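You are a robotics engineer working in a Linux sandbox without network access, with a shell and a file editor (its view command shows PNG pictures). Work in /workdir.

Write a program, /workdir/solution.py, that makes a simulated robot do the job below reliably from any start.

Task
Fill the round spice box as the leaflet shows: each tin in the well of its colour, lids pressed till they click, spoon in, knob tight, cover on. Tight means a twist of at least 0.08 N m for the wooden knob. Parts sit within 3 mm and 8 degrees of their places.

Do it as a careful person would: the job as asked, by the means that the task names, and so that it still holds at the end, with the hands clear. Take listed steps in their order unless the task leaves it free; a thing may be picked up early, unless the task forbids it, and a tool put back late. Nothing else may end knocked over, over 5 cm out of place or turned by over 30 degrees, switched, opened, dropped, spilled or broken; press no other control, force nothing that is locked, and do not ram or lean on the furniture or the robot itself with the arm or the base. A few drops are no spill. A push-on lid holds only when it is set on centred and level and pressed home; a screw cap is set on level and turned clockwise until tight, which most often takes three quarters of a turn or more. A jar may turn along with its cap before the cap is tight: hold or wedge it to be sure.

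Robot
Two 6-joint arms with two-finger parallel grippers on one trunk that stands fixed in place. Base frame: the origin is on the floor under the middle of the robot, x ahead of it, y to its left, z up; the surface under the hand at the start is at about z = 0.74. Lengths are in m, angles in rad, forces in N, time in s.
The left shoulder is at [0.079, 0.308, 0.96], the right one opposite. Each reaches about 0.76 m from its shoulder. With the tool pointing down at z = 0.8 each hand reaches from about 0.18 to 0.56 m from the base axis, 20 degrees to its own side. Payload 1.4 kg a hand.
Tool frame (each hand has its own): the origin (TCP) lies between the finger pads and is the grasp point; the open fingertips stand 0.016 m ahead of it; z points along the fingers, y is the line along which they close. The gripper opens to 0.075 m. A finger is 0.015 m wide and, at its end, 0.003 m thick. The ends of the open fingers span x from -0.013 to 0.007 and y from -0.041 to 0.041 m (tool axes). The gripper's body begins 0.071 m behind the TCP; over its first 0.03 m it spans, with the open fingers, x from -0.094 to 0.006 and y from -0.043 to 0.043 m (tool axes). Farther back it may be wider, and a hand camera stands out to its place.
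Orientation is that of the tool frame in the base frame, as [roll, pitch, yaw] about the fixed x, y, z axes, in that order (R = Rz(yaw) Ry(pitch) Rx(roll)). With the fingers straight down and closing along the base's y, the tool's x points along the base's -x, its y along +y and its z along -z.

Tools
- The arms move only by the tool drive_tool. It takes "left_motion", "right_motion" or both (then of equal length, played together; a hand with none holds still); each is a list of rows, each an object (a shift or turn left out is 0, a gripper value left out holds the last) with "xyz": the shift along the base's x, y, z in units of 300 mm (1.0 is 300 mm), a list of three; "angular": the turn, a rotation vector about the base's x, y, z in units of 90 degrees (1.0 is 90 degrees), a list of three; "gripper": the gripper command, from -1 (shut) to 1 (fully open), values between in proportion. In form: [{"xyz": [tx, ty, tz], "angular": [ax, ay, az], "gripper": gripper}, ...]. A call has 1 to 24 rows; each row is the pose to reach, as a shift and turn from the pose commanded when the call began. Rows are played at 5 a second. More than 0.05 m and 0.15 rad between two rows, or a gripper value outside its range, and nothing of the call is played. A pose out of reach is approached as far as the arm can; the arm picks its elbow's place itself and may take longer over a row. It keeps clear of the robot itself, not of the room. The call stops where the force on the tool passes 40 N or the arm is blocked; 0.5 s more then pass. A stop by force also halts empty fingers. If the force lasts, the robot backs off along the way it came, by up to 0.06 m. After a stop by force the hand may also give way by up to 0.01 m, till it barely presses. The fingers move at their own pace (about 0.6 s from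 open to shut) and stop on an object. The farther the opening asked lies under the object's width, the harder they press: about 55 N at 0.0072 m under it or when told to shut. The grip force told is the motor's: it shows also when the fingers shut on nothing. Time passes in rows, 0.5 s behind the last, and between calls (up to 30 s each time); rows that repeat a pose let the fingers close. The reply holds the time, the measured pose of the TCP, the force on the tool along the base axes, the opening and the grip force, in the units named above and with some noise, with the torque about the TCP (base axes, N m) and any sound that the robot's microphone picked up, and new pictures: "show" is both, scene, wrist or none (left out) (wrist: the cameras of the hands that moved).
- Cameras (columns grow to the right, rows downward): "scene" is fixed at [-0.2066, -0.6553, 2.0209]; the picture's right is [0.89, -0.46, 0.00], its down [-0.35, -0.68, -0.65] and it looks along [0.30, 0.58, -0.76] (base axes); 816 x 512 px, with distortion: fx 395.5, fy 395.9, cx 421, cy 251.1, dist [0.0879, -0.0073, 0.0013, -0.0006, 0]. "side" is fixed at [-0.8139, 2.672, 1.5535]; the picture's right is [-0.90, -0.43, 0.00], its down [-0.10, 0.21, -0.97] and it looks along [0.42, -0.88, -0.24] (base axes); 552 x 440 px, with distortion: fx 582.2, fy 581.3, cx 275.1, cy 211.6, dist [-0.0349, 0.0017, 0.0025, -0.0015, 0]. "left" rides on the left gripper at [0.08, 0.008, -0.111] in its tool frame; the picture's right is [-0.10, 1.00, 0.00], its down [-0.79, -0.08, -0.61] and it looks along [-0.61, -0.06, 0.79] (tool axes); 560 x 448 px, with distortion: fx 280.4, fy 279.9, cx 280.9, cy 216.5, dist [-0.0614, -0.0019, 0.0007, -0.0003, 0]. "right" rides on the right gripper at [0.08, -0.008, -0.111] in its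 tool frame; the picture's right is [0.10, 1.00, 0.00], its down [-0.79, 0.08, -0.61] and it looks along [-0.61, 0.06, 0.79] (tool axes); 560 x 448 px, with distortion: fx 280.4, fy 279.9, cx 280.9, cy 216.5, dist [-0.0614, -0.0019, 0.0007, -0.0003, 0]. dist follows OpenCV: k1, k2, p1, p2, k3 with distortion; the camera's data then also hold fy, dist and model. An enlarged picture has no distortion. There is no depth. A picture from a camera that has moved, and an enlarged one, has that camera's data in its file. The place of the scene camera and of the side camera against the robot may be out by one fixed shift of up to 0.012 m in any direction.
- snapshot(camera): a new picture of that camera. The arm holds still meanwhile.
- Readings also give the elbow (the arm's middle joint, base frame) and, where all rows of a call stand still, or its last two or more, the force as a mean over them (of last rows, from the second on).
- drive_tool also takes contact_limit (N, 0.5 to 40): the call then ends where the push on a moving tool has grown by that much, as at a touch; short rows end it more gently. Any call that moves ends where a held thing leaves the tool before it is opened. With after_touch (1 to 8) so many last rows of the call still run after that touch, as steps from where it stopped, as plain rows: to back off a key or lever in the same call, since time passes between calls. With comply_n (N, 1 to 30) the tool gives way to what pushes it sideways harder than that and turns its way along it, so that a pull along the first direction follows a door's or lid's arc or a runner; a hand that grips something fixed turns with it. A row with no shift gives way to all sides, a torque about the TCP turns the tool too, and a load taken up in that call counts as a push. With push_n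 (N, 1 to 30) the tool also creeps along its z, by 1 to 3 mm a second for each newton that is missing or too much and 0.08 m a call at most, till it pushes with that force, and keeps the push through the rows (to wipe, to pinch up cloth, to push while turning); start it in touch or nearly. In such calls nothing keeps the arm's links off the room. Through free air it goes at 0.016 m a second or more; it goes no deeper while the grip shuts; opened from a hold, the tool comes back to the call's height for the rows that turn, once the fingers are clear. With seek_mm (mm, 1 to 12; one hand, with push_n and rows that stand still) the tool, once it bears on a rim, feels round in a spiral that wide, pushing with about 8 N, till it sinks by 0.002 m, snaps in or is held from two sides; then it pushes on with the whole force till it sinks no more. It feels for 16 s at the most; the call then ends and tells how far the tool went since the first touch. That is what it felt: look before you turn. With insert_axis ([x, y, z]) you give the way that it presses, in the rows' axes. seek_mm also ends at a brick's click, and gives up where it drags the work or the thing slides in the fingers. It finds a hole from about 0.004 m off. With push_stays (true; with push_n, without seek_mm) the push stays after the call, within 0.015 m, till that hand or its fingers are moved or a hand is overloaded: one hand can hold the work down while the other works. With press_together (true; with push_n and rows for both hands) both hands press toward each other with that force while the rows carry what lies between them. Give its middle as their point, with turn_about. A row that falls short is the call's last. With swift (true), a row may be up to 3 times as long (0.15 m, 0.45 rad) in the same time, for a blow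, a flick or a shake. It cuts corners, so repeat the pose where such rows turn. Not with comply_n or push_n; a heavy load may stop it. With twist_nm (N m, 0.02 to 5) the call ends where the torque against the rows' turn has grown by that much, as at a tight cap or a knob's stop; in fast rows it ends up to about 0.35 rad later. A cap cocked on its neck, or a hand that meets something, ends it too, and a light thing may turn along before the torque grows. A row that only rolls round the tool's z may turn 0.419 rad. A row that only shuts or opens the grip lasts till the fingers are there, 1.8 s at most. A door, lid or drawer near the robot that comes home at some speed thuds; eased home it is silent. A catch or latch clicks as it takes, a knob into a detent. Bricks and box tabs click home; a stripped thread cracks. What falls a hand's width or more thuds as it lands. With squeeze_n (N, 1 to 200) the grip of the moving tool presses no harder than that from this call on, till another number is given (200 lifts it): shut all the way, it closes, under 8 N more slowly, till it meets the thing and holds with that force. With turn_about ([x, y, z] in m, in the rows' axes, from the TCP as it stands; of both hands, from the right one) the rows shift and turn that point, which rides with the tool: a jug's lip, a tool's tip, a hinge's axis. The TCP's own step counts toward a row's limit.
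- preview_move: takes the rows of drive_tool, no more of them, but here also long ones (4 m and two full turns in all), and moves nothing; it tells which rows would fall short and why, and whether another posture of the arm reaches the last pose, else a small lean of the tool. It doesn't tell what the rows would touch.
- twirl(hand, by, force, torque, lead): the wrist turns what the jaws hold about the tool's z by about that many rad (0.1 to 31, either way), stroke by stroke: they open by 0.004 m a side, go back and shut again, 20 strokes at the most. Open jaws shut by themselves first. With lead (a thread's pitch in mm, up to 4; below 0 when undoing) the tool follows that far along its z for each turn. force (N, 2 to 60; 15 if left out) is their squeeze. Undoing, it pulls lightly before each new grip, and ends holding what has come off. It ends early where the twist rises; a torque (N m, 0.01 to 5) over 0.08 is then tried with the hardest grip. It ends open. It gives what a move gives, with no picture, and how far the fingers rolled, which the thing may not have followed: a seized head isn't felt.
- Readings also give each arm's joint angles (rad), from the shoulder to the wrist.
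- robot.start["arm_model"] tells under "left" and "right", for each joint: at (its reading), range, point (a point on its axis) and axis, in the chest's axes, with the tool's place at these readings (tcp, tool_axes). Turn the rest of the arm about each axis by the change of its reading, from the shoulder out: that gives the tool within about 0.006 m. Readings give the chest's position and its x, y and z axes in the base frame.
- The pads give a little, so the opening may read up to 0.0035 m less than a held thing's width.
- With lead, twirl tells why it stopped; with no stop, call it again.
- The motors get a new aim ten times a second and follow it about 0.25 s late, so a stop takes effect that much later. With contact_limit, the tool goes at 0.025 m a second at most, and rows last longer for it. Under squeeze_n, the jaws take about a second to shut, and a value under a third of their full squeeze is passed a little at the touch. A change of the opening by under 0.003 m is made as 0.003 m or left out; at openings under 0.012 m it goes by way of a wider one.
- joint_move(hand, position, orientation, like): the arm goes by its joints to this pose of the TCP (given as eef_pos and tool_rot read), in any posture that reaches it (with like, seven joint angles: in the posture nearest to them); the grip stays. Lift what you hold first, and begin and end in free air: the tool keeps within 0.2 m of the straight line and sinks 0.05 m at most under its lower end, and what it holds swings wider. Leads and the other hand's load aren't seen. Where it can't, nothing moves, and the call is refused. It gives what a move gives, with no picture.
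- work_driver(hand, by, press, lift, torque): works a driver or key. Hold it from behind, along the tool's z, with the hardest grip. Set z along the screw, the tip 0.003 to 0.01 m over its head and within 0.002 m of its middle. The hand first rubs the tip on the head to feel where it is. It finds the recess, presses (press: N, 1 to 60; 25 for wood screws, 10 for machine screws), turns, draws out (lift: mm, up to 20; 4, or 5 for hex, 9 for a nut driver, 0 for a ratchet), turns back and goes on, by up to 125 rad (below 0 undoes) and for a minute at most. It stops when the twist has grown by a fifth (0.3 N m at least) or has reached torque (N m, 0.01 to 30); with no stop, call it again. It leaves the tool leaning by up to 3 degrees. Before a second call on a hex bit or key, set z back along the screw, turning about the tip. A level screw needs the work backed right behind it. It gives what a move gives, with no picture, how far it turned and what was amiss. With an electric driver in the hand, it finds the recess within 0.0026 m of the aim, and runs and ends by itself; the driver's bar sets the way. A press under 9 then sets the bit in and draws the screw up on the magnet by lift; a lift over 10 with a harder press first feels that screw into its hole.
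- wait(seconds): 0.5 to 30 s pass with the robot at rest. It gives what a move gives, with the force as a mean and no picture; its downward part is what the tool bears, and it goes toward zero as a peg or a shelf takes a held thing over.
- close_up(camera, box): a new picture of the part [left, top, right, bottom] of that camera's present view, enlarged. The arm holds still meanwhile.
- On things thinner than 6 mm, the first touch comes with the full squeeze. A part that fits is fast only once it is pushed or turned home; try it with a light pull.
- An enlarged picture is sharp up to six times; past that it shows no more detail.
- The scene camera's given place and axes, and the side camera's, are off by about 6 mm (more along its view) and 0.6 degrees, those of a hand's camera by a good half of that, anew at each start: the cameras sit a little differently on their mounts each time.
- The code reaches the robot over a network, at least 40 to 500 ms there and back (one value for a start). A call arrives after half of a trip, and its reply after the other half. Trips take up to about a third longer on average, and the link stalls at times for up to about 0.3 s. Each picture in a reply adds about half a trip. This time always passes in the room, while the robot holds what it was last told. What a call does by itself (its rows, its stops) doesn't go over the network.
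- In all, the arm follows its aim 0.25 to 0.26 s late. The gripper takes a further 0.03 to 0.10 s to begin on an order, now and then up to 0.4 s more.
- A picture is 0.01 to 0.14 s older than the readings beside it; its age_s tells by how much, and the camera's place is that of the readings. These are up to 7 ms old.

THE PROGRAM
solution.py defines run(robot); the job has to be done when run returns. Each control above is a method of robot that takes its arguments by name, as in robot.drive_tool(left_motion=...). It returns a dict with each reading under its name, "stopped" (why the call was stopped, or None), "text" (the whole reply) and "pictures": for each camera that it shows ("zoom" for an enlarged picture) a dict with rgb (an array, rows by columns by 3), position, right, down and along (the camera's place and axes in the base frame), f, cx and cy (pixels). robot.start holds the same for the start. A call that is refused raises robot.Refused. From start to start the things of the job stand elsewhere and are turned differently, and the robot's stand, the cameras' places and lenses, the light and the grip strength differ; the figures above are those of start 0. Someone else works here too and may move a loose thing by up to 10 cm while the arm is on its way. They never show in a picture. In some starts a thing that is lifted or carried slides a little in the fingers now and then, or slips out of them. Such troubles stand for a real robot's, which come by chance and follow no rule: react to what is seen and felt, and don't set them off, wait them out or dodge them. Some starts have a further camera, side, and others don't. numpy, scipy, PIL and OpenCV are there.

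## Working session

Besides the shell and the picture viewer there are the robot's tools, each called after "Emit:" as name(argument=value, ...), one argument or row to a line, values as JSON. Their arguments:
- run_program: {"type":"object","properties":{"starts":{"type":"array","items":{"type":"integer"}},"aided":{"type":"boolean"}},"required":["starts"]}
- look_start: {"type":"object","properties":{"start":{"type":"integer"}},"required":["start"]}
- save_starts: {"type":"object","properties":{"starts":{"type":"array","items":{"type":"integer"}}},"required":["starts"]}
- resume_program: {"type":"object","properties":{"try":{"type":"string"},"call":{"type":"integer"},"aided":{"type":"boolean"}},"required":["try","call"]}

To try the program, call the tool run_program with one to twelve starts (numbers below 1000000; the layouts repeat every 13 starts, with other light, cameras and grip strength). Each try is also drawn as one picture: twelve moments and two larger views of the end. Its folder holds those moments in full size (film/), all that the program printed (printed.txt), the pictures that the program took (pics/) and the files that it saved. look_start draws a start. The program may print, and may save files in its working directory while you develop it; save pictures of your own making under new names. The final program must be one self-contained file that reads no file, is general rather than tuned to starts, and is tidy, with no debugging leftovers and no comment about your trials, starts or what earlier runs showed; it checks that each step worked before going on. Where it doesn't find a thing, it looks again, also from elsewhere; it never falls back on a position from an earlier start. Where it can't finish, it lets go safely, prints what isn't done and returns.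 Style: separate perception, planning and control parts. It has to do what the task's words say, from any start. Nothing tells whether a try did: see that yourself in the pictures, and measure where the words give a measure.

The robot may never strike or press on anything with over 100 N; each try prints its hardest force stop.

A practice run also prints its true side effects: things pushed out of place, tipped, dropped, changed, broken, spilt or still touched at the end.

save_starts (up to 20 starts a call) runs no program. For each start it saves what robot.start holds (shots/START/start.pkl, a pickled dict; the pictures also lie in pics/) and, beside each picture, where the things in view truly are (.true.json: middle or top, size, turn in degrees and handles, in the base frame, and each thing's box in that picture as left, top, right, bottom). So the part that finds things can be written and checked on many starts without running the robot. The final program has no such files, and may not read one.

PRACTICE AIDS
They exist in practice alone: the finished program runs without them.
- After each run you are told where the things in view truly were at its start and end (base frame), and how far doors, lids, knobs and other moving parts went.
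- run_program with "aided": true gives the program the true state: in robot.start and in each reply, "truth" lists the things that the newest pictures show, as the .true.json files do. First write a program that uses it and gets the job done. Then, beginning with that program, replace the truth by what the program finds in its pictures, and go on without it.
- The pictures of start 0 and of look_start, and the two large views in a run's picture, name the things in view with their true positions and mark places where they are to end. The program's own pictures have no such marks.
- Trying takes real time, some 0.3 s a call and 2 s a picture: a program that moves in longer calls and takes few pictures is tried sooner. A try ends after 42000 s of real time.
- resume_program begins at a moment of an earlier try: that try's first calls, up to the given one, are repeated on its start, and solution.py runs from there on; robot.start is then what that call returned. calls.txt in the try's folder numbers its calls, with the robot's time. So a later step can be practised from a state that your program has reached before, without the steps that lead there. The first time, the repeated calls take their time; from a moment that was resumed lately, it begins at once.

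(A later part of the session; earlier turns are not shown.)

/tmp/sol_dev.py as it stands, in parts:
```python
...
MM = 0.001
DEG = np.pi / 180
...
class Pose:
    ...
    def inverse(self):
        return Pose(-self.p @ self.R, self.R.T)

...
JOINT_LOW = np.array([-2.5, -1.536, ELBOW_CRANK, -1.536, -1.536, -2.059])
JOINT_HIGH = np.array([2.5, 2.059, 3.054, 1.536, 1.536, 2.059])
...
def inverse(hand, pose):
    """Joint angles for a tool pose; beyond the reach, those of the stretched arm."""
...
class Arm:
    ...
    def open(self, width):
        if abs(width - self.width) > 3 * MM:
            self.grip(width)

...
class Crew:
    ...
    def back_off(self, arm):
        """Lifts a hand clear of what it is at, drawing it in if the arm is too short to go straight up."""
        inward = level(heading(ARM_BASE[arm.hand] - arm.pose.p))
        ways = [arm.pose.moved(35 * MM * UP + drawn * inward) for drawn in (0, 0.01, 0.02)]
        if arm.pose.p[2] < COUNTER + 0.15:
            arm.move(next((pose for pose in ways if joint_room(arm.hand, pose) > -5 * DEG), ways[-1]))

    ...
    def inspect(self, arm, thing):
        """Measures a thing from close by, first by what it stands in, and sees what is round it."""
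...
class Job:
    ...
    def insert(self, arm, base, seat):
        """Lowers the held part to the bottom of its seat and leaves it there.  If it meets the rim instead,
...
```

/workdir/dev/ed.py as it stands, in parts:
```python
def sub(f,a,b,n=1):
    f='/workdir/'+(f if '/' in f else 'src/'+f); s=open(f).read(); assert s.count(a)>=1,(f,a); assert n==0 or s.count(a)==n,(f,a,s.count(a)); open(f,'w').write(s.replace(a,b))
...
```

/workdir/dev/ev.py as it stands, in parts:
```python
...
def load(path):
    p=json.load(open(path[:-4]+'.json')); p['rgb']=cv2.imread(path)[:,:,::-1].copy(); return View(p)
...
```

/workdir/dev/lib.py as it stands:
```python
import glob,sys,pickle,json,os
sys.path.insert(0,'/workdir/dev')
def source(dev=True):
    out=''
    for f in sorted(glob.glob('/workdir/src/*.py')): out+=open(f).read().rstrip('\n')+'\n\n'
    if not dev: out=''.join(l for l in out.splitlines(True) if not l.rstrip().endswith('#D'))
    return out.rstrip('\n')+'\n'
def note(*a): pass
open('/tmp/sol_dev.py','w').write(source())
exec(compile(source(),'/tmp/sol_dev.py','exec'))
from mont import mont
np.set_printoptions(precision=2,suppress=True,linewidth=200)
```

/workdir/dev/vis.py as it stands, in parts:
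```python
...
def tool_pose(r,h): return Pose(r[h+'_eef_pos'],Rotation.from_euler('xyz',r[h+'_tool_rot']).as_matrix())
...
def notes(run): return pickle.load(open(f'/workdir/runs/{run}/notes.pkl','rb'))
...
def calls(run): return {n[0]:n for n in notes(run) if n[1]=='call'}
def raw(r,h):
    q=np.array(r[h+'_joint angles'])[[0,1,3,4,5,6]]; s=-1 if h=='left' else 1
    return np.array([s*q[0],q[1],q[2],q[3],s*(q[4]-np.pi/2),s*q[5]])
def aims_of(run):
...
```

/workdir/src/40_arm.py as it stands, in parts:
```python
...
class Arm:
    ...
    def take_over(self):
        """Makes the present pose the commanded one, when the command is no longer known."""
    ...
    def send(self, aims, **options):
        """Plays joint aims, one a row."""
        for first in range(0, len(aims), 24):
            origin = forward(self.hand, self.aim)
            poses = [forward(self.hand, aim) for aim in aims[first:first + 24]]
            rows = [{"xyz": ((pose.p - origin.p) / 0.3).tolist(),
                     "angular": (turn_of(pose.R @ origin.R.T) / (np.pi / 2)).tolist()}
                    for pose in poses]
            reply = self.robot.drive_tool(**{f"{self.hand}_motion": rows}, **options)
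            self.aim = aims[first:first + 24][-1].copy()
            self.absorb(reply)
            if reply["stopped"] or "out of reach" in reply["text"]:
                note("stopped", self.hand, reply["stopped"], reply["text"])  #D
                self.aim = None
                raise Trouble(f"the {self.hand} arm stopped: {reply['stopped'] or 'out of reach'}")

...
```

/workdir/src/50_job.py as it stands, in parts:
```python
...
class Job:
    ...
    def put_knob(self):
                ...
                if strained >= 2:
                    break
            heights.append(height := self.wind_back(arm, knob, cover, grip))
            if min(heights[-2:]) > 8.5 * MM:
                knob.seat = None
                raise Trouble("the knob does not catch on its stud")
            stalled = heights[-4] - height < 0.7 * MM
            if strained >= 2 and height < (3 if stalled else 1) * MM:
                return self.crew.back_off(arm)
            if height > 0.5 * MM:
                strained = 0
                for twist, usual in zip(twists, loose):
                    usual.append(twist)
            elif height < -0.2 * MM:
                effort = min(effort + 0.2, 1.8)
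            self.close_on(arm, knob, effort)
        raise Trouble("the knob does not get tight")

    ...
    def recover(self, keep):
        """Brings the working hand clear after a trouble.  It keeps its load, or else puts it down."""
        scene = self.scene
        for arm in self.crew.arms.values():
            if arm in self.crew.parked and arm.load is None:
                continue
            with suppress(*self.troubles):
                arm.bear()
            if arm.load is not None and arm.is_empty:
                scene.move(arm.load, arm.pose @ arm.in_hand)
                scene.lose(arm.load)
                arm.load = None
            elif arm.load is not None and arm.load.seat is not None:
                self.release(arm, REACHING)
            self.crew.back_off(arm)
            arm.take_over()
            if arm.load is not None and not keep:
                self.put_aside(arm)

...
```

```bash
cd /workdir && cat > /tmp/a.py <<'E'
import sys; sys.path.insert(0,'/workdir/dev')
from vis import *
np.set_printoptions(precision=1,suppress=True,linewidth=200)
run='040_start6'
C=calls(run); A=aims_of(run)
for k in range(130,146):
    n=C[k]; r=n[4]
    if n[2] in('snapshot','close_up'): continue
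    print(k,n[2],raw(r,'left')/DEG,inverse('left',tool_pose(r,'left'))/DEG,np.array(r['left_eef_pos'])/MM,[l for l in r['text'].split('\n') if not l.startswith(('left','right','chest','time'))])
    if k in A: print(A[k][2]/DEG)
E
python /tmp/a.py
```

```text
130 drive_tool [31.7 60.7 82.  77.5  8.4  1.5] [31.7 60.6 82.2 77.4  8.3  1.5] [292.2 416.4 776.9] ['head pan, tilt: [-0.18, 1.049]']
[[31.7 61.8 84.1 74.   8.3  1.7]
 [31.7 66.5 84.1 71.4  8.3  1.7]
 [31.7 63.3 84.1 73.4  8.3  1.7]
 [31.7 63.3 84.1 73.4  8.3  1.7]]
131 drive_tool [31.7 61.3 81.3 78.3  8.3  1.5] [31.7 61.2 81.4 78.2  8.3  1.5] [291.9 416.3 777. ] ['head pan, tilt: [-0.18, 1.049]']
[[31.7 63.3 84.1 73.4  8.3  1.7]
 [31.7 68.3 84.1 70.5  8.3  3. ]
 [31.7 64.8 84.1 72.8  8.3  1.9]
 [31.7 64.8 84.1 72.8  8.3  1.9]]
132 drive_tool [31.7 62.4 80.1 79.4  8.3  1.6] [31.7 62.4 80.2 79.4  8.3  1.6] [291.6 416.6 776.3] ['head pan, tilt: [-0.18, 1.049]']
[[31.7 64.8 84.1 72.8  8.3  1.9]
 [31.7 70.1 84.1 69.2  8.3  3.3]
 [31.7 66.2 84.1 72.1  8.3  2. ]
 [31.7 66.2 84.1 72.1  8.3  2. ]]
133 drive_tool [31.8 62.4 81.3 79.1  6.3  1.4] [31.8 62.3 81.4 79.   6.3  1.4] [283.7 418.3 774.6] ['head pan, tilt: [-0.18, 1.049]']
[[31.7 66.2 84.1 72.1  8.3  2. ]
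 [31.7 66.2 84.1 72.1  8.3  2. ]]
134 drive_tool [31.5 59.  82.4 82.8  7.8  1.5] [31.5 58.9 82.5 82.7  7.8  1.5] [282.8 411.4 801.4] ['head pan, tilt: [-0.18, 1.049]']
[[31.7 65.8 84.  72.7  8.3  2. ]
 [31.7 64.7 83.8 74.3  8.3  2. ]
 [31.7 63.6 83.5 75.9  8.3  2. ]
 [31.7 62.5 83.2 77.5  8.3  2. ]
 [31.7 61.4 83.  79.1  8.3  2. ]
 [31.7 60.3 82.7 80.7  8.3  2. ]
 [31.7 59.1 82.5 82.2  8.3  2. ]
 [31.7 57.7 82.6 83.4  8.3  2. ]
 [31.7 57.1 82.6 83.9  8.3  2. ]
 [31.7 57.1 82.6 83.9  8.3  2. ]]
135 drive_tool [31.5 54.2 82.4 86.4  7.8  1.4] [31.5 54.2 82.5 86.4  7.9  1.4] [285.  412.5 832.8] ['head pan, tilt: [-0.18, 1.049]']
[[ 31.7  52.3  81.4  89.6   8.3   2. ]
 [ 31.7  52.3  81.4  89.6   8.3   2. ]
 [ 30.4  51.5  82.6  87.7   7.3   2.3]
 [ 26.9  49.   85.   83.5   5.    3. ]
 [ 23.3  46.   87.1  79.8   3.3   3.8]
 [ 19.7  43.   89.6  75.7   1.6   4.8]
 [ 16.3  39.9  92.3  71.4   0.1   6.1]
 [ 12.9  36.8  95.4  66.7  -1.2   7.6]
 [  9.7  33.7  98.7  61.8  -2.4   9.4]
 [  6.6  30.5 102.2  56.6  -3.3  11.4]
 [  3.6  27.4 105.9  51.   -3.6  13.7]
 [  0.9  24.4 109.8  45.3  -3.6  16.1]
 [ -1.6  21.6 113.6  39.5  -2.3  18.7]
 [ -4.   18.9 117.5  33.3  -1.7  21.5]
 [ -6.1  16.4 121.4  26.9  -0.7  24.3]
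 [ -8.   14.2 125.3  20.4   0.9  27.3]
 [ -9.7  12.4 129.   13.8   3.   30.2]
 [-11.1  11.1 132.6   7.    5.7  33. ]
 [-12.3  10.6 136.   -0.1   9.1  35.8]
 [-13.2  11.3 139.1  -7.3  13.   38.4]
 [-14.   14.  141.8 -14.8  17.8  40.8]
 [-14.4  15.4 143.9 -22.   22.7  42.6]
 [-14.4  16.1 144.4 -25.   24.7  43.1]
 [-14.4  16.1 144.4 -25.   24.7  43.1]]
136 joint_move [31.5 54.3 82.4 86.5  7.8  1.4] [31.5 54.3 82.4 86.5  7.8  1.4] [284.9 412.5 832.8] ['head pan, tilt: [-0.18, 1.049]']
137 drive_tool [31.5 54.3 82.4 86.5  7.8  1.4] [31.5 54.3 82.4 86.5  7.8  1.4] [284.9 412.5 832.8] ['head pan, tilt: [-0.18, 1.049]']
[[31.5 54.1 82.1 87.2  7.9  1.4]
 [31.5 54.1 82.1 87.2  7.9  1.4]]
138 drive_tool [31.4 54.3 82.4 86.6  7.8  1.4] [31.4 54.3 82.4 86.6  7.7  1.4] [284.8 412.2 833.2] ['head pan, tilt: [-0.18, 1.049]']
[[31.5 53.7 81.9 87.6  7.9  1.4]
 [31.5 52.5 81.5 88.7  7.9  1.4]
 [31.5 51.3 81.  89.9  7.9  1.4]
 [31.5 50.3 80.7 91.2  7.9  1.4]
 [31.5 49.3 80.4 92.6  7.9  1.4]
 [31.5 48.9 80.3 93.2  7.9  1.4]
 [31.5 48.9 80.3 93.2  7.9  1.4]]
139 joint_move [31.4 54.3 82.4 86.6  7.7  1.4] [31.4 54.3 82.5 86.5  7.8  1.4] [284.7 412.2 833.2] ['head pan, tilt: [-0.18, 1.049]']
140 drive_tool [31.4 54.3 82.4 86.6  7.8  1.4] [31.4 54.3 82.4 86.6  7.8  1.4] [284.9 412.  833.2] ['head pan, tilt: [-0.18, 1.049]']
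[[31.4 54.1 82.2 87.2  7.8  1.4]
 [31.4 54.1 82.2 87.2  7.8  1.4]]
141 drive_tool [31.3 54.3 82.4 86.6  7.8  1.4] [31.3 54.3 82.5 86.5  7.7  1.4] [284.9 411.6 833.2] ['head pan, tilt: [-0.18, 1.049]']
[[31.4 53.6 82.  87.7  7.8  1.4]
 [31.4 52.4 81.5 88.8  7.8  1.4]
 [31.4 51.3 81.1 89.9  7.8  1.4]
 [31.4 50.2 80.8 91.3  7.8  1.4]
 [31.4 49.2 80.5 92.7  7.8  1.4]
 [31.4 48.9 80.4 93.3  7.8  1.4]
 [31.4 48.9 80.4 93.3  7.8  1.4]]
142 joint_move [31.4 54.3 82.4 86.6  7.7  1.4] [31.4 54.3 82.5 86.6  7.8  1.4] [284.7 411.8 833.2] ['head pan, tilt: [-0.18, 1.049]']
143 drive_tool [31.3 54.3 82.4 86.6  7.8  1.4] [31.3 54.2 82.6 86.5  7.8  1.4] [284.7 411.6 833.2] ['head pan, tilt: [-0.18, 1.049]']
[[31.4 54.1 82.2 87.2  7.9  1.4]
 [31.4 54.1 82.2 87.2  7.9  1.4]]
144 drive_tool [31.3 54.3 82.4 86.6  7.8  1.4] [31.3 54.3 82.5 86.5  7.7  1.4] [284.9 411.6 833.2] ['head pan, tilt: [-0.18, 1.049]']
[[31.4 53.6 82.  87.7  7.9  1.4]
 [31.4 52.4 81.6 88.7  7.9  1.4]
 [31.4 51.2 81.2 89.9  7.9  1.4]
 [31.4 50.2 80.9 91.2  7.9  1.4]
 [31.4 49.2 80.6 92.6  7.9  1.4]
 [31.4 48.8 80.5 93.2  7.9  1.4]
 [31.4 48.8 80.5 93.2  7.9  1.4]]
145 joint_move [31.3 54.3 82.4 86.6  7.8  1.4] [31.3 54.3 82.5 86.5  7.7  1.4] [284.9 411.6 833.2] ['head pan, tilt: [-0.18, 1.049]']
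```

```bash
cd /workdir && python - <<'E'
import pickle
s=pickle.load(open('shots/0/start.pkl','rb'))
import pprint; pprint.pprint(s['arm_model']['left'],width=200)
E
grep -n "out of reach" runs/040_start6/calls.txt | head -3
python - <<'E'
import sys; sys.path.insert(0,'/workdir/dev')
from vis import *
import glob,os
for d in sorted(glob.glob('/workdir/runs/0[34]*')):
    run=os.path.basename(d)
    try: N=notes(run)
    except Exception as e: continue
    for n in N:
        if n[1]=='stopped': print(run,n[0],n[2],n[3],[l for l in n[4].split('\n') if 'reach' in l or 'stop' in l.lower()])
E
```

```text
{'at': [-0.38694, 0.11554, 0.0, 1.69768, 1.335, 1.58057, -0.37455],
 'axis': [[0.0, 0.0, -1.0], [-0.3773, 0.9261, 0.0], [0.0, 0.0, 0.0], [-0.3773, 0.9261, 0.0], [-0.3773, 0.9261, 0.0], [0.9261, 0.3773, -0.0066], [0.0098, -0.0066, 0.9999]],
 'point': [[0.06, 0.3, -0.0409], [0.0785, 0.3075, 0.0], [0.0785, 0.3075, 0.0], [0.1067, 0.319, 0.2622], [0.3403, 0.4142, 0.2617], [0.3764, 0.4289, 0.1874], [0.3395, 0.4143, 0.1524]],
 'range': [[-2.58309, 3.01942], [-1.53589, 2.05949], [0.0, 0.0], [0.03491, 3.05433], [-1.53589, 1.53589], [0.03491, 3.10669], [-2.05949, 2.05949]],
 'slides': [False, False, False, False, False, False, False],
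 'tcp': [0.2942, 0.4146, 0.0218],
 'tool_axes': [[-0.9999, -0.0124, 0.0097], [-0.0124, 0.9999, 0.0067], [-0.0098, 0.0066, -0.9999]]}
030_start12 141 left stopped in row 6 (left hand): the held thing left the tool; the commanded pose is now the measured one ['stopped in row 6 (left hand): the held thing left the tool; the commanded pose is now the measured one']
030_start12 269 left stopped in row 7 (left hand): the held thing left the tool; the commanded pose is now the measured one ['stopped in row 7 (left hand): the held thing left the tool; the commanded pose is now the measured one']
031_start4 811 left None ["left hand out of reach, approached as far as the arm can: row 13 (row 13: the arm would meet the robot's body; short by 0.014 m and 0.0 rad)"]
031_start4 930 left None ["left hand out of reach, approached as far as the arm can: row 24 (row 24: the arm would meet the robot's body; short by 0.01 m and 0.0 rad)"]
031_start4 934 left None ["left hand out of reach, approached as far as the arm can: row 8 (row 8: the arm would meet the robot's body; short by 0.016 m and 0.0 rad)"]
031_start4 938 left None ["left hand out of reach, approached as far as the arm can: row 7 (row 7: the arm would meet the robot's body; short by 0.01 m and 0.0 rad)"]
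031_start4 942 left None ["left hand out of reach, approached as far as the arm can: row 7 (row 7: the arm would meet the robot's body; short by 0.012 m and 0.0 rad)"]
032_start145 188 left stopped in row 8 (left hand): the held thing left the tool; the commanded pose is now the measured one ['stopped in row 8 (left hand): the held thing left the tool; the commanded pose is now the measured one']
032_start145 227 left stopped in row 5 (left hand): the held thing left the tool; the commanded pose is now the measured one ['stopped in row 5 (left hand): the held thing left the tool; the commanded pose is now the measured one']
032_start145 243 left stopped in row 10 (left hand): the held thing left the tool; the commanded pose is now the measured one ['stopped in row 10 (left hand): the held thing left the tool; the commanded pose is now the measured one']
032_start148 392 right None ['right hand out of reach, approached as far as the arm can: row 13 (row 13: joint 4 at its end (1 is at the shoulder); short by 0.005 m and 0.035 rad)']
032_start149 177 right None ["right hand out of reach, approached as far as the arm can: row 11 (row 11: the arm would meet the robot's body; short by 0.009 m and 0.017 rad)"]
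033_start151 197 left stopped in row 9 (left hand): the held thing left the tool; the commanded pose is now the measured one ['stopped in row 9 (left hand): the held thing left the tool; the commanded pose is now the measured one']
033_start151 574 right stopped in row 10 (right hand): the held thing left the tool; the commanded pose is now the measured one ['stopped in row 10 (right hand): the held thing left the tool; the commanded pose is now the measured one']
033_start154 533 right stopped in row 5 (right hand): the held thing left the tool; the commanded pose is now the measured one ['stopped in row 5 (right hand): the held thing left the tool; the commanded pose is now the measured one']
034_start171 610 right None ['right hand out of reach, approached as far as the arm can: row 1 (row 1: joint 4 at its end (1 is at the shoulder); short by 0.009 m and 0.035 rad)']
035_start176 230 left stopped in row 10 (left hand): the held thing left the tool; the commanded pose is now the measured one ['stopped in row 10 (left hand): the held thing left the tool; the commanded pose is now the measured one']
038_start188 168 right None ["right hand out of reach, approached as far as the arm can: row 7 (row 7: the arm would meet the robot's body; short by 0.005 m and 0.0 rad)"]
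039_start19 552 right None ["right hand out of reach, approached as far as the arm can: row 9 (row 9: the arm would meet the robot's body; short by 0.005 m and 0.0 rad)"]
039_start5 1081 right None ["right hand out of reach, approached as far as the arm can: row 2 (row 2: the arm would meet the robot's body; short by 0.008 m and 0.017 rad)"]
039_start9 262 left stopped in row 6 (left hand): the held thing left the tool; the commanded pose is now the measured one ['stopped in row 6 (left hand): the held thing left the tool; the commanded pose is now the measured one']
040_start6 135 left None ['left hand out of reach, approached as far as the arm can: row 1 (row 1: joint 4 at its end (1 is at the shoulder); short by 0.012 m and 0.0 rad)']
040_start6 138 left None ['left hand out of reach, approached as far as the arm can: row 2 (row 2: joint 4 at its end (1 is at the shoulder); short by 0.006 m and 0.0 rad)']
040_start6 141 left None ['left hand out of reach, approached as far as the arm can: row 2 (row 2: joint 4 at its end (1 is at the shoulder); short by 0.006 m and 0.0 rad)']
040_start6 144 left None ['left hand out of reach, approached as far as the arm can: row 2 (row 2: joint 4 at its end (1 is at the shoulder); short by 0.006 m and 0.0 rad)']
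```

```bash
cd /workdir && python - <<'E'
import sys; sys.path.insert(0,'/workdir/dev')
from ed import *
import inspect; print(inspect.getsource(sub))
sub('40_arm','''        """Plays joint aims, one a row."""
''','''        """Plays joint aims, one a row, as far as the joints' ranges allow."""
        aims = np.clip(aims, JOINT_LOW + DEG, JOINT_HIGH - DEG)
''')
sub('50_job','''            self.crew.back_off(arm)
            arm.take_over()
''','''            with suppress(*self.troubles):
                self.crew.back_off(arm)
            arm.take_over()
''')
E
grep -n "aims = np.clip" -B3 -A3 src/40_arm.py; grep -n "back_off" src/*.py
```

```text
def sub(f,a,b,n=1):
    f='/workdir/'+(f if '/' in f else 'src/'+f); s=open(f).read(); assert s.count(a)>=1,(f,a); assert n==0 or s.count(a)==n,(f,a,s.count(a)); open(f,'w').write(s.replace(a,b))

src/45_crew.py:24:    def back_off(self, arm):
src/45_crew.py:189:                self.back_off(arm)
src/50_job.py:317:                return self.crew.back_off(arm)
src/50_job.py:360:            self.crew.back_off(arm)Traceback (most recent call last):
  File "<stdin>", line 4, in <module>
  File "/workdir/dev/ed.py", line 3, in sub
    f='/workdir/'+(f if '/' in f else 'src/'+f); s=open(f).read(); assert s.count(a)>=1,(f,a); assert n==0 or s.count(a)==n,(f,a,s.count(a)); open(f,'w').write(s.replace(a,b))
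                                                   ~~~~^^^
FileNotFoundError: [Errno 2] No such file or directory: '/workdir/src/40_arm'
```

```bash
cd /workdir && python - <<'E'
import sys; sys.path.insert(0,'/workdir/dev')
from ed import *
sub('40_arm.py','''        """Plays joint aims, one a row."""
''','''        """Plays joint aims, one a row, as far as the joints' ranges allow."""
        aims = np.clip(aims, JOINT_LOW + DEG, JOINT_HIGH - DEG)
''')
sub('50_job.py','''            self.crew.back_off(arm)
            arm.take_over()
''','''            with suppress(*self.troubles):
                self.crew.back_off(arm)
            arm.take_over()
''')
E
python dev/build.py && tail -5 solution.py && cat dev/build.py && df -h /workdir | tail -1
```

```text
2334 lines
    note('checkpoint',tag)
def restore(robot,run,call):
    class U(_pickle.Unpickler):
        def persistent_load(s,i): return robot if i[0]=='robot' else robot.Refused if i[0]=='refused' else globals()[i[1]]
    job=U(open(f'/workdir/runs/{run}/ck_{call}.pkl','rb')).load(); return job
import sys,glob
def source(dev=True):
    out=''
    for f in sorted(glob.glob('/workdir/src/*.py')): out+=open(f).read().rstrip('\n')+'\n\n'
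    if not dev: out=''.join(l for l in out.splitlines(True) if not l.rstrip().endswith('#D'))
    return out.rstrip('\n')+'\n'
if __name__=='__main__':
    if sys.argv[1:]==['final']: s=source(False)
    else: s=source()+''.join('\n'+open(f).read() for f in sys.argv[1:])+open('/workdir/dev/hook.py').read()
    compile(s,'solution.py','exec'); open('/workdir/solution.py','w').write(s); print(len(s.splitlines()),'lines')
/dev/vda        252G  9.8G   72G  13% /
```

Emit:
run_program(
  starts=[195,196,197,198,199,200,201,202],
)

```text
start 195: the program ran to its end; ended at 1068 s after 548 calls; force stops 0; side effects: none; picture: runs/041_start195/film.png
truly, at the start (base frame, m): round spice box middle [0.454, -0.008, 0.755], turned -90.0 degrees; turmeric tin middle [0.458, 0.417, 0.765], turned -90.0 degrees; chili tin middle [0.293, 0.616, 0.761], turned -34.0 degrees; salt tin middle [0.438, 0.545, 0.761], turned 90.0 degrees; mint tin middle [0.264, -0.064, 0.761], turned -48.0 degrees; cumin tin middle [0.636, 0.578, 0.761], turned 43.0 degrees; mustard tin middle [0.458, 0.335, 0.765], turned -90.0 degrees; coriander tin middle [0.63, 0.299, 0.761], turned 61.0 degrees; spice spoon middle [0.439, -0.38, 0.777], turned -90.0 degrees; glazed box cover middle [0.479, -0.245, 0.779], turned -90.0 degrees; clear lid middle [0.557, 0.422, 0.755], turned -6.0 degrees; clear lid middle [0.381, 0.143, 0.751], turned 83.0 degrees; clear lid middle [0.381, 0.252, 0.755], turned 54.0 degrees; clear lid middle [0.539, 0.273, 0.755], turned 6.0 degrees; clear lid middle [0.286, 0.241, 0.755], turned -2.0 degrees; clear lid middle [0.37, -0.532, 0.751], turned 69.0 degrees
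truly, at the end (base frame, m): round spice box middle [0.454, -0.008, 0.755], turned -91.0 degrees; turmeric tin middle [0.454, -0.008, 0.767], turned -152.0 degrees; chili tin middle [0.453, -0.066, 0.767], turned 165.0 degrees; salt tin middle [0.504, -0.038, 0.767], turned 7.0 degrees; mint tin middle [0.504, 0.02, 0.767], turned -79.0 degrees; cumin tin middle [0.454, 0.05, 0.767], turned -49.0 degrees; mustard tin middle [0.405, 0.022, 0.767], turned -95.0 degrees; coriander tin middle [0.404, -0.037, 0.767], turned 36.0 degrees; spice spoon middle [0.379, -0.008, 0.775], turned -92.0 degrees; glazed box cover middle [0.455, -0.009, 0.793], turned -179.0 degrees; clear lid middle [0.405, 0.022, 0.794], turned -55.0 degrees; clear lid middle [0.454, -0.008, 0.794], turned 75.0 degrees; clear lid middle [0.504, 0.02, 0.794], turned 34.0 degrees; clear lid middle [0.504, -0.038, 0.794], turned -34.0 degrees; clear lid middle [0.454, 0.05, 0.794], turned 11.0 degrees; clear lid middle [0.404, -0.037, 0.794], turned 149.0 degrees
The spice box is filled and covered.
calls 548 real s 1693 cpu 185

start 196: the program ran to its end; ended at 1490 s after 649 calls; force stops 0; side effects: none; picture: runs/041_start196/film.png
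truly, at the start (base frame, m): round spice box middle [0.391, -0.058, 0.755], turned -95.0 degrees; turmeric tin middle [0.408, 0.367, 0.765], turned -90.0 degrees; chili tin middle [0.564, 0.211, 0.761], turned 37.0 degrees; salt tin middle [0.31, 0.52, 0.761], turned -6.0 degrees; mint tin middle [0.565, 0.317, 0.761], turned 80.0 degrees; cumin tin middle [0.486, 0.285, 0.765], turned -90.0 degrees; mustard tin middle [0.408, 0.285, 0.765], turned -90.0 degrees; coriander tin middle [0.336, 0.19, 0.765], turned -101.0 degrees; spice spoon middle [0.389, -0.43, 0.777], turned -90.0 degrees; glazed box cover middle [0.429, -0.295, 0.779], turned -90.0 degrees; clear lid middle [0.327, 0.378, 0.755], turned -173.0 degrees; clear lid middle [0.181, 0.298, 0.753], turned 114.0 degrees; clear lid middle [0.238, 0.085, 0.751], turned 5.0 degrees; clear lid middle [0.558, 0.482, 0.751], turned 74.0 degrees; clear lid middle [0.24, 0.182, 0.755], turned 155.0 degrees; clear lid middle [0.26, -0.366, 0.759], turned 12.0 degrees
truly, at the end (base frame, m): round spice box middle [0.392, -0.056, 0.755], turned -94.0 degrees; turmeric tin middle [0.392, -0.056, 0.767], turned -147.0 degrees; chili tin middle [0.388, -0.114, 0.767], turned -27.0 degrees; salt tin middle [0.44, -0.089, 0.767], turned -103.0 degrees; mint tin middle [0.444, -0.03, 0.767], turned 65.0 degrees; cumin tin middle [0.396, 0.002, 0.767], turned -156.0 degrees; mustard tin middle [0.344, -0.023, 0.767], turned -94.0 degrees; coriander tin middle [0.339, -0.081, 0.767], turned 70.0 degrees; spice spoon middle [0.317, -0.05, 0.775], turned -96.0 degrees; glazed box cover middle [0.391, -0.056, 0.793], turned -170.0 degrees; clear lid middle [0.388, -0.114, 0.794], turned 112.0 degrees; clear lid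 middle [0.396, 0.002, 0.794], turned 161.0 degrees; clear lid middle [0.392, -0.056, 0.794], turned 40.0 degrees; clear lid middle [0.339, -0.081, 0.794], turned -3.0 degrees; clear lid middle [0.444, -0.03, 0.794], turned 110.0 degrees; clear lid middle [0.44, -0.089, 0.794], turned 61.0 degrees
Trouble: the chili is not where it was.
Trouble: the left arm stopped: stopped in row 18 (left hand): the held thing left the tool; the commanded pose is now the measured one.
Trouble: the coriander is not where it was.
Trouble: the coriander is not where it was.
Trouble: the fingers did not close on the coriander.
The spice box is filled and covered.
calls 649 real s 2237 cpu 282

start 197: the program ran to its end; ended at 1531 s after 658 calls; force stops 0; side effects: none; picture: runs/041_start197/film.png
truly, at the start (base frame, m): round spice box middle [0.531, -0.094, 0.755], turned -113.0 degrees; turmeric tin middle [0.558, 0.317, 0.765], turned -90.0 degrees; chili tin middle [0.473, 0.249, 0.765], turned 98.0 degrees; salt tin middle [0.601, 0.397, 0.761], turned -24.0 degrees; mint tin middle [0.558, 0.153, 0.765], turned -90.0 degrees; cumin tin middle [0.434, 0.463, 0.761], turned 145.0 degrees; mustard tin middle [0.558, 0.235, 0.765], turned -90.0 degrees; coriander tin middle [0.638, 0.177, 0.765], turned 22.0 degrees; spice spoon middle [0.539, -0.48, 0.777], turned -90.0 degrees; glazed box cover middle [0.579, -0.345, 0.779], turned -90.0 degrees; clear lid middle [0.387, 0.335, 0.755], turned -67.0 degrees; clear lid middle [0.352, -0.124, 0.751], turned -84.0 degrees; clear lid middle [0.351, -0.015, 0.751], turned 26.0 degrees; clear lid middle [0.331, 0.199, 0.753], turned -167.0 degrees; clear lid middle [0.482, 0.158, 0.755], turned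 109.0 degrees; clear lid middle [0.364, -0.337, 0.759], turned 130.0 degrees
truly, at the end (base frame, m): round spice box middle [0.531, -0.094, 0.755], turned -113.0 degrees; turmeric tin middle [0.531, -0.094, 0.767], turned -133.0 degrees; chili tin middle [0.508, -0.149, 0.767], turned 74.0 degrees; salt tin middle [0.566, -0.14, 0.767], turned -17.0 degrees; mint tin middle [0.588, -0.088, 0.767], turned -122.0 degrees; cumin tin middle [0.553, -0.041, 0.767], turned 63.0 degrees; mustard tin middle [0.495, -0.048, 0.767], turned -102.0 degrees; coriander tin middle [0.473, -0.102, 0.767], turned -22.0 degrees; spice spoon middle [0.461, -0.065, 0.775], turned -112.0 degrees; glazed box cover middle [0.531, -0.094, 0.793], turned -171.0 degrees; clear lid middle [0.473, -0.102, 0.794], turned -117.0 degrees; clear lid middle [0.531, -0.094, 0.794], turned -84.0 degrees; clear lid middle [0.588, -0.088, 0.794], turned 2.0 degrees; clear lid middle [0.508, -0.149, 0.794], turned 148.0 degrees; clear lid middle [0.566, -0.14, 0.794], turned 75.0 degrees; clear lid middle [0.553, -0.041, 0.794], turned 169.0 degrees
Trouble: the knob is not where it was.
Trouble: the knob is not where it was.
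The spice box is filled and covered.
calls 658 real s 2261 cpu 216

start 198: the program ran to its end; ended at 1171 s after 595 calls; force stops 0; side effects: none; picture: runs/041_start198/film.png
truly, at the start (base frame, m): round spice box middle [0.448, -0.088, 0.755], turned -97.0 degrees; turmeric tin middle [0.458, 0.267, 0.765], turned -90.0 degrees; chili tin middle [0.649, 0.243, 0.761], turned 134.0 degrees; salt tin middle [0.522, 0.27, 0.765], turned -177.0 degrees; mint tin middle [0.382, 0.377, 0.761], turned 137.0 degrees; cumin tin middle [0.536, 0.185, 0.765], turned -90.0 degrees; mustard tin middle [0.458, 0.185, 0.765], turned -90.0 degrees; coriander tin middle [0.554, 0.109, 0.765], turned 9.0 degrees; spice spoon middle [0.443, -0.528, 0.777], turned -89.0 degrees; glazed box cover middle [0.481, -0.393, 0.779], turned -89.0 degrees; clear lid middle [0.382, 0.226, 0.755], turned -86.0 degrees; clear lid middle [0.229, 0.284, 0.751], turned -87.0 degrees; clear lid middle [0.511, 0.408, 0.751], turned -138.0 degrees; clear lid middle [0.258, -0.086, 0.751], turned -25.0 degrees; clear lid middle [0.257, 0.015, 0.751], turned -176.0 degrees; clear lid middle [0.259, -0.323, 0.759], turned -33.0 degrees
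truly, at the end (base frame, m): round spice box middle [0.45, -0.089, 0.755], turned -97.0 degrees; turmeric tin middle [0.449, -0.089, 0.767], turned -137.0 degrees; chili tin middle [0.442, -0.146, 0.767], turned 97.0 degrees; salt tin middle [0.495, -0.124, 0.767], turned 115.0 degrees; mint tin middle [0.503, -0.067, 0.767], turned 111.0 degrees; cumin tin middle [0.456, -0.032, 0.767], turned -146.0 degrees; mustard tin middle [0.403, -0.054, 0.767], turned -77.0 degrees; coriander tin middle [0.396, -0.112, 0.767], turned -8.0 degrees; spice spoon middle [0.375, -0.081, 0.775], turned -97.0 degrees; glazed box cover middle [0.45, -0.09, 0.793], turned -173.0 degrees; clear lid middle [0.456, -0.032, 0.794], turned -112.0 degrees; clear lid middle [0.442, -0.146, 0.794], turned -152.0 degrees; clear lid middle [0.396, -0.112, 0.794], turned 163.0 degrees; clear lid middle [0.449, -0.089, 0.794], turned -62.0 degrees; clear lid middle [0.503, -0.067, 0.794], turned 134.0 degrees; clear lid middle [0.495, -0.124, 0.794], turned -55.0 degrees
The spice box is filled and covered.
calls 595 real s 1819 cpu 182

start 199: the program ran to its end; ended at 1040 s after 529 calls; force stops 0; side effects: none; picture: runs/041_start199/film.png
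truly, at the start (base frame, m): round spice box middle [0.435, 0.022, 0.755], turned -87.0 degrees; turmeric tin middle [0.455, 0.409, 0.765], turned -87.0 degrees; chili tin middle [0.447, 0.248, 0.765], turned 167.0 degrees; salt tin middle [0.373, 0.335, 0.765], turned -103.0 degrees; mint tin middle [0.551, 0.265, 0.765], turned -96.0 degrees; cumin tin middle [0.537, 0.331, 0.765], turned -87.0 degrees; mustard tin middle [0.459, 0.327, 0.765], turned -87.0 degrees; coriander tin middle [0.407, 0.56, 0.761], turned 117.0 degrees; spice spoon middle [0.432, -0.364, 0.777], turned -91.0 degrees; glazed box cover middle [0.474, -0.229, 0.779], turned -91.0 degrees; clear lid middle [0.63, 0.46, 0.751], turned 1.0 degrees; clear lid middle [0.271, -0.015, 0.751], turned 24.0 degrees; clear lid middle [0.543, 0.4, 0.755], turned -73.0 degrees; clear lid middle [0.232, 0.323, 0.753], turned 29.0 degrees; clear lid middle [0.281, 0.094, 0.751], turned 75.0 degrees; clear lid middle [0.265, -0.16, 0.759], turned 179.0 degrees
truly, at the end (base frame, m): round spice box middle [0.435, 0.022, 0.755], turned -87.0 degrees; turmeric tin middle [0.435, 0.021, 0.767], turned -136.0 degrees; chili tin middle [0.438, -0.036, 0.767], turned 69.0 degrees; salt tin middle [0.487, -0.004, 0.767], turned -156.0 degrees; mint tin middle [0.483, 0.054, 0.767], turned -74.0 degrees; cumin tin middle [0.432, 0.08, 0.767], turned -147.0 degrees; mustard tin middle [0.383, 0.048, 0.767], turned -88.0 degrees; coriander tin middle [0.387, -0.01, 0.767], turned -63.0 degrees; spice spoon middle [0.36, 0.017, 0.775], turned -88.0 degrees; glazed box cover middle [0.435, 0.022, 0.793], turned -179.0 degrees; clear lid middle [0.383, 0.048, 0.794], turned -51.0 degrees; clear lid middle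 [0.435, 0.021, 0.794], turned 2.0 degrees; clear lid middle [0.438, -0.036, 0.794], turned -125.0 degrees; clear lid middle [0.432, 0.08, 0.794], turned -79.0 degrees; clear lid middle [0.483, 0.054, 0.794], turned 95.0 degrees; clear lid middle [0.487, -0.004, 0.794], turned 137.0 degrees
The spice box is filled and covered.
calls 529 real s 1633 cpu 135

start 200: the program ran to its end; ended at 982 s after 525 calls; force stops 0; side effects: none; picture: runs/041_start200/film.png
truly, at the start (base frame, m): round spice box middle [0.465, 0.037, 0.755], turned -113.0 degrees; turmeric tin middle [0.455, 0.4, 0.765], turned -88.0 degrees; chili tin middle [0.377, 0.396, 0.765], turned -88.0 degrees; salt tin middle [0.498, 0.509, 0.761], turned 126.0 degrees; mint tin middle [0.386, 0.225, 0.765], turned -2.0 degrees; cumin tin middle [0.537, 0.321, 0.765], turned -88.0 degrees; mustard tin middle [0.459, 0.318, 0.765], turned -88.0 degrees; coriander tin middle [0.235, 0.182, 0.761], turned -67.0 degrees; spice spoon middle [0.429, -0.36, 0.777], turned -86.0 degrees; glazed box cover middle [0.46, -0.223, 0.779], turned -86.0 degrees; clear lid middle [0.588, 0.474, 0.753], turned 11.0 degrees; clear lid middle [0.412, 0.565, 0.751], turned -142.0 degrees; clear lid middle [0.3, 0.529, 0.751], turned 143.0 degrees; clear lid middle [0.303, 0.311, 0.755], turned -88.0 degrees; clear lid middle [0.473, 0.237, 0.755], turned -34.0 degrees; clear lid middle [0.261, 0.053, 0.751], turned -148.0 degrees
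truly, at the end (base frame, m): round spice box middle [0.465, 0.037, 0.755], turned -113.0 degrees; turmeric tin middle [0.465, 0.037, 0.767], turned -129.0 degrees; chili tin middle [0.442, -0.016, 0.767], turned -70.0 degrees; salt tin middle [0.5, -0.009, 0.767], turned 41.0 degrees; mint tin middle [0.522, 0.044, 0.767], turned -26.0 degrees; cumin tin middle [0.487, 0.09, 0.767], turned -171.0 degrees; mustard tin middle [0.429, 0.084, 0.767], turned -111.0 degrees; coriander tin middle [0.407, 0.03, 0.767], turned -83.0 degrees; spice spoon middle [0.396, 0.067, 0.775], turned -114.0 degrees; glazed box cover middle [0.466, 0.037, 0.793], turned -155.0 degrees; clear lid middle [0.487, 0.09, 0.794], turned -33.0 degrees; clear lid middle [0.429, 0.084, 0.794], turned 145.0 degrees; clear lid middle [0.442, -0.016, 0.794], turned 50.0 degrees; clear lid middle [0.5, -0.009, 0.794], turned 162.0 degrees; clear lid middle [0.522, 0.044, 0.794], turned -68.0 degrees; clear lid middle [0.465, 0.037, 0.794], turned -111.0 degrees
Trouble: the lid is not where it was.
The spice box is filled and covered.
calls 525 real s 1584 cpu 148

start 201: the program ran to its end; ended at 1106 s after 545 calls; force stops 0; side effects: none; picture: runs/041_start201/film.png
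truly, at the start (base frame, m): round spice box middle [0.449, -0.032, 0.755], turned -87.0 degrees; turmeric tin middle [0.458, 0.317, 0.765], turned -90.0 degrees; chili tin middle [0.224, 0.165, 0.761], turned -82.0 degrees; salt tin middle [0.555, 0.271, 0.765], turned -140.0 degrees; mint tin middle [0.252, -0.099, 0.761], turned -31.0 degrees; cumin tin middle [0.558, 0.475, 0.761], turned -137.0 degrees; mustard tin middle [0.458, 0.235, 0.765], turned -90.0 degrees; coriander tin middle [0.536, 0.153, 0.765], turned -90.0 degrees; spice spoon middle [0.424, -0.494, 0.777], turned -87.0 degrees; glazed box cover middle [0.456, -0.357, 0.779], turned -87.0 degrees; clear lid middle [0.38, 0.235, 0.755], turned -90.0 degrees; clear lid middle [0.345, 0.156, 0.755], turned -169.0 degrees; clear lid middle [0.411, 0.388, 0.753], turned 110.0 degrees; clear lid middle [0.302, 0.235, 0.755], turned -90.0 degrees; clear lid middle [0.294, 0.048, 0.751], turned 45.0 degrees; clear lid middle [0.289, -0.412, 0.759], turned 0.0 degrees
truly, at the end (base frame, m): round spice box middle [0.448, -0.03, 0.755], turned -87.0 degrees; turmeric tin middle [0.448, -0.03, 0.767], turned -130.0 degrees; chili tin middle [0.451, -0.088, 0.767], turned -69.0 degrees; salt tin middle [0.499, -0.056, 0.767], turned 171.0 degrees; mint tin middle [0.496, 0.001, 0.767], turned -67.0 degrees; cumin tin middle [0.445, 0.027, 0.767], turned 146.0 degrees; mustard tin middle [0.397, -0.004, 0.767], turned -86.0 degrees; coriander tin middle [0.4, -0.062, 0.767], turned 31.0 degrees; spice spoon middle [0.373, -0.035, 0.775], turned -88.0 degrees; glazed box cover middle [0.448, -0.03, 0.793], turned -153.0 degrees; clear lid middle [0.445, 0.027, 0.794], turned -114.0 degrees; clear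 lid middle [0.499, -0.056, 0.794], turned 162.0 degrees; clear lid middle [0.4, -0.062, 0.794], turned 43.0 degrees; clear lid middle [0.451, -0.088, 0.794], turned -79.0 degrees; clear lid middle [0.448, -0.03, 0.794], turned 27.0 degrees; clear lid middle [0.397, -0.004, 0.794], turned 74.0 degrees
The spice box is filled and covered.
calls 545 real s 1732 cpu 151

start 202: the program ran to its end; ended at 1108 s after 570 calls; force stops 0; side effects: none; picture: runs/041_start202/film.png
truly, at the start (base frame, m): round spice box middle [0.519, 0.055, 0.755], turned -81.0 degrees; turmeric tin middle [0.508, 0.417, 0.765], turned -90.0 degrees; chili tin middle [0.486, 0.51, 0.761], turned 102.0 degrees; salt tin middle [0.435, 0.429, 0.765], turned -132.0 degrees; mint tin middle [0.337, 0.118, 0.761], turned -152.0 degrees; cumin tin middle [0.594, 0.319, 0.765], turned -161.0 degrees; mustard tin middle [0.508, 0.335, 0.765], turned -90.0 degrees; coriander tin middle [0.731, 0.327, 0.761], turned 152.0 degrees; spice spoon middle [0.479, -0.368, 0.777], turned -89.0 degrees; glazed box cover middle [0.517, -0.232, 0.779], turned -89.0 degrees; clear lid middle [0.371, 0.529, 0.751], turned -24.0 degrees; clear lid middle [0.43, 0.253, 0.755], turned -90.0 degrees; clear lid middle [0.352, 0.417, 0.755], turned -90.0 degrees; clear lid middle [0.506, 0.232, 0.755], turned -81.0 degrees; clear lid middle [0.358, 0.289, 0.755], turned -176.0 degrees; clear lid middle [0.288, -0.023, 0.751], turned -37.0 degrees
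truly, at the end (base frame, m): round spice box middle [0.519, 0.055, 0.755], turned -81.0 degrees; turmeric tin middle [0.519, 0.054, 0.767], turned -132.0 degrees; chili tin middle [0.529, -0.003, 0.767], turned -9.0 degrees; salt tin middle [0.574, 0.034, 0.767], turned 165.0 degrees; mint tin middle [0.564, 0.091, 0.767], turned -123.0 degrees; cumin tin middle [0.51, 0.112, 0.767], turned 168.0 degrees; mustard tin middle [0.465, 0.075, 0.767], turned -83.0 degrees; coriander tin middle [0.475, 0.018, 0.767], turned 0.0 degrees; spice spoon middle [0.445, 0.042, 0.775], turned -81.0 degrees; glazed box cover middle [0.52, 0.055, 0.793], turned -148.0 degrees; clear lid middle [0.564, 0.091, 0.794], turned -100.0 degrees; clear lid middle [0.519, 0.054, 0.794], turned -103.0 degrees; clear lid middle [0.475, 0.018, 0.794], turned 62.0 degrees; wooden knob middle [0.52, 0.055, 0.828], turned 152.0 degrees; bamboo tray middle [0.469, 0.335, 0.745], turned -90.0 degrees; bamboo board middle [0.457, -0.264, 0.754], turned -89.0 degrees
The spice box is filled and covered.
calls 570 real s 1769 cpu 148
```

```bash
cd /workdir && python dev/log.py 041_start197 0 99999 plan,trouble,inspect,discover,knob | tail -50; echo; python dev/log.py 041_start196 0 420 plan,trouble,inspect,discover,stopped,gripped | tail -60
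```

```text
328 inspect lid m 0.86 n 277 d [ 2.9  0.1 -0.6] lean [-0.6  0.6]
344 plan lid [333.9 201.6 742.5] right 22 None
347 inspect lid m 0.86 n 284 d [-0.1  0.8  6. ] lean [ 0.3 -6.7]
364 plan lid [ 379.  -512.   745.7] right 22 None
367 inspect lid m 0.82 n 286 d [ 0.7 -0.9  1.2] lean [18.3  0.9]
385 plan lid [387.7 338.7 744.2] left 28 None
390 inspect lid m 0.89 n 293 d [-6.8  0.5 -3. ] lean [0.5 0.6]
408 plan spoon [ 543.3 -479.6  743.2] right 8 None
412 inspect spoon holder m 0.89 n 93 d [2.  4.5 4.2] lean [-0.9 -0.8]
412 inspect spoon m 0.69 n 71 d [-0.4  0.1  0.2] lean [-0.   0.2]
432 plan knob [272.4 412.4 772. ] left 55 [462.6  72.5 744. ]
437 inspect knob m 0.46 n 195 d [-6.5  6.7 -1.9] lean [ 0.  87.3]
438 trouble the knob is not where it was
445 discover knob 0.43 [578.3 403.8 754.4] None
446 discover knob 0.40 [260.4 476.9 754.4] None
447 discover knob 0.38 [543.  403.8 754.4] None
452 discover knob 0.55 [752.7 -12.  754.4] knob
452 plan knob [751.1  -7.9 754.4] right 48 [ 483.7 -228.2  743. ]
458 inspect knob m 0.53 n 153 d [18.   2.3  2.3] lean [ -2.8 -53.4]
460 discover knob 0.39 [778.9  17.2 754.4] None
460 trouble the knob is not where it was
467 discover knob 0.44 [ 837.2 -271.8  754.4] None
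468 discover knob 0.44 [774.4   5.  754.4] None
469 discover knob 0.43 [ 650.9 -237.1  754.4] None
470 discover knob 0.42 [ 842.3 -239.6  754.4] None
473 discover knob 0.39 [ 820.  -109.2  743. ] None
474 discover knob 0.53 [ 845.2 -237.4  754.4] None
475 discover knob 0.40 [ 837.6 -176.4  754.4] None
478 discover knob 0.49 [ 831.5 -215.7  754.4] None
479 discover knob 0.45 [ 599.9 -608.3  754.4] knob
479 plan knob [ 610.5 -612.3  748.3] right -23 [ 443.7 -468.2  743. ]
482 inspect knob m 0.95 n 103 d [5.1 0.8 2.9] lean [-36.2 -63.9]
490 plan knob [ 446.6 -468.9  749.9] right 22 None
492 inspect knob m 0.86 n 148 d [ 3.1 -1.4 -2.1] lean [-1.1  0.3]
513 knob 0.79 0.76 [0.4 0.8 5.4]
521 knob 0.83 0.76 [0.3 0.9 4.9]
529 knob 0.84 0.78 [0.4 1.1 4.3]
538 knob 0.82 0.79 [0.5 1.  4. ]
547 knob 0.86 0.80 [0.4 1.3 3.5]
556 knob 0.82 0.82 [0.5 1.6 2.9]
565 knob 0.86 0.80 [0.5 1.7 2.3]
574 knob 0.86 0.83 [0.4 1.8 1.8]
583 knob 0.80 0.81 [0.4 1.5 1.4]
592 knob 0.83 0.82 [0.3 1.5 1. ]
601 knob 0.82 0.83 [0.3 1.4 0.6]
610 knob 0.83 0.79 [0.2 1.3 0.2]
619 knob 0.88 0.81 [ 0.2  1.4 -0.4]
628 knob 0.86 0.79 [ 0.3  1.2 -0.5]
629 plan cover [ 571.4 -342.5  748.5] right 22 None
632 inspect cover m 0.77 n 283 d [-1.   1.2 -0.1] lean [-0.6 -0.1]

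175 plan cumin [487.  280.9 737.3] left 15 None
178 inspect cumin m 0.94 n 196 d [-3.2  3.7  4.2] lean [0.6 0.4]
180 gripped left w 49.0 pinch at [-1.1  1.3 33.4] q [-2. 40. 95. 30. -1. -2.]
195 plan chili [568.3 206.6 736. ] left 22 None
198 inspect chili m 0.32 n 163 d [ 12.9 -21.3   4.6] lean [-0.2  1.7]
200 discover tin 0.63 [607.1 228.1 743. ] tin
200 trouble the chili is not where it was
203 plan chili [612.5 227.3 738. ] left 28 None
205 inspect chili m 0.88 n 190 d [0.6 0.8 0.3] lean [0.2 0.1]
207 gripped left w 49.0 pinch at [-0.8 -1.5 33. ] q [-4. 64. 54. 43. 20. 42.]
220 plan mustard [403.  283.1 738.8] left 8 None
223 inspect mustard m 0.86 n 192 d [1.7 2.3 2.6] lean [0.3 0.7]
225 gripped left w 49.0 pinch at [ 1.5 -0.8 32.8] q [ -2.  32. 110.  31.  -0.  -2.]
238 plan coriander [329.9 188.4 739.6] left 0 None
241 inspect coriander m 0.94 n 193 d [3.6 0.7 2.9] lean [0.3 0.5]
243 gripped left w 48.3 pinch at [ 1.8 -0.5 34.3] q [-22.  30. 114.  36.   0.  -2.]
245 stopped left stopped in row 18 (left hand): the held thing left the tool; the commanded pose is now the measured one
245 trouble the left arm stopped: stopped in row 18 (left hand): the held thing left the tool; the commanded pose is now the measured one
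253 discover tin 0.72 [312.2 128.7 743. ] tin
254 discover tin 0.54 [ 257.4 -318.7  743. ] lid
254 plan coriander [313.1 129.  742.8] left 0 None
257 inspect coriander m 0.55 n 184 d [ 1.1 -1.3 -3.7] lean [-1.6 -4.3]
259 discover tin 1.07 [309.  130.4 743. ] None
260 discover tin 0.98 [309.4 130.1 784.8] None
261 discover tin 0.48 [441.7  76.8 768. ] None
262 discover tin 0.44 [382.   69.1 760.7] None
263 discover tin 0.40 [322.3 116.5 768. ] None
263 trouble the coriander is not where it was
270 discover tin 1.21 [309.2 128.7 743. ] tin
271 discover tin 0.56 [ 251.7 -313.   743. ] lid
271 plan coriander [309.5 128.5 741.9] left 8 None
274 inspect coriander m 0.51 n 183 d [ 3.6 -3.8 -3.1] lean [-2.6 -5.5]
276 discover tin 0.91 [307.2 128.9 743. ] tin
276 trouble the coriander is not where it was
279 plan coriander [310.  126.3 780.5] left 150 [311.3  98.8 774.6]
281 inspect coriander m 1.00 n 132 d [-0.8  2.   3.2] lean [-102.4 -141.2]
287 gripped left w 53.6 pinch at [ -6.2   2.2 -29.7] q [-22.  61.  80.  71.  15. -29.]
288 trouble the fingers did not close on the coriander
291 plan coriander [309.2 128.3 783.7] left -131 [311.4  99.  771.1]
293 inspect coriander m 0.70 n 104 d [-6.2 -9.  -3.2] lean [ 125.8 -126.3]
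299 gripped left w 49.0 pinch at [  6.9  -4.5 -32.8] q [-17.  26. 145. -13.  47.  64.]
306 plan coriander [315.4  96.3 760.5] right -35 [304.1  79.2 747.3]
311 inspect coriander m 0.78 n 171 d [8.  2.4 4.8] lean [ 77.  -47.5]
313 gripped right w 49.4 pinch at [-15.5 -26.7   1.5] q [ 60.  35. 137. -48.   7.  -7.]
320 plan coriander [302.2  83.6 743.5] left 0 None
324 inspect coriander m 0.91 n 186 d [-0.  -0.7 -4.3] lean [0.2 0.4]
326 gripped left w 49.0 pinch at [ 2.1 -0.7 34.1] q [-41.  35. 106.  39.   0.  -3.]
339 plan lid [235.9  82.7 739.7] left 15 None
342 inspect lid m 0.91 n 281 d [ 0.7 -0.  -0.3] lean [-0.   0.4]
344 gripped left w 14.1 pinch at [ 0.6 -0.2 16.9] q [-50.  19. 136.  11.   8.  28.]
359 plan lid [235.8 181.3 743.3] right 15 None
364 inspect lid m 0.80 n 279 d [1.2 3.3 4.5] lean [-0.7  0.3]
367 gripped right w 13.7 pinch at [-0.3  1.2 18.4] q [ 70.  63.  55.  48.  -2. -10.]
380 plan lid [ 254.4 -369.2  747.3] right 0 None
383 inspect lid m 0.79 n 283 d [ 0.5 -1.5 -0.2] lean [-0.5  0.8]
385 gripped right w 14.1 pinch at [ 2.3 -0.2 17.9] q [-19.  17. 138.  25.   1.   1.]
399 plan lid [182.8 298.  744.3] left -30 None
404 inspect lid m 0.77 n 190 d [-10.   -0.5  -0.6] lean [-0.1 -5.7]
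406 gripped left w 14.1 pinch at [-1.6  0.1 17.7] q [ -1.  27. 140.  38.   0.  -1.]
418 plan lid [322.  377.2 741.3] left 22 None
```

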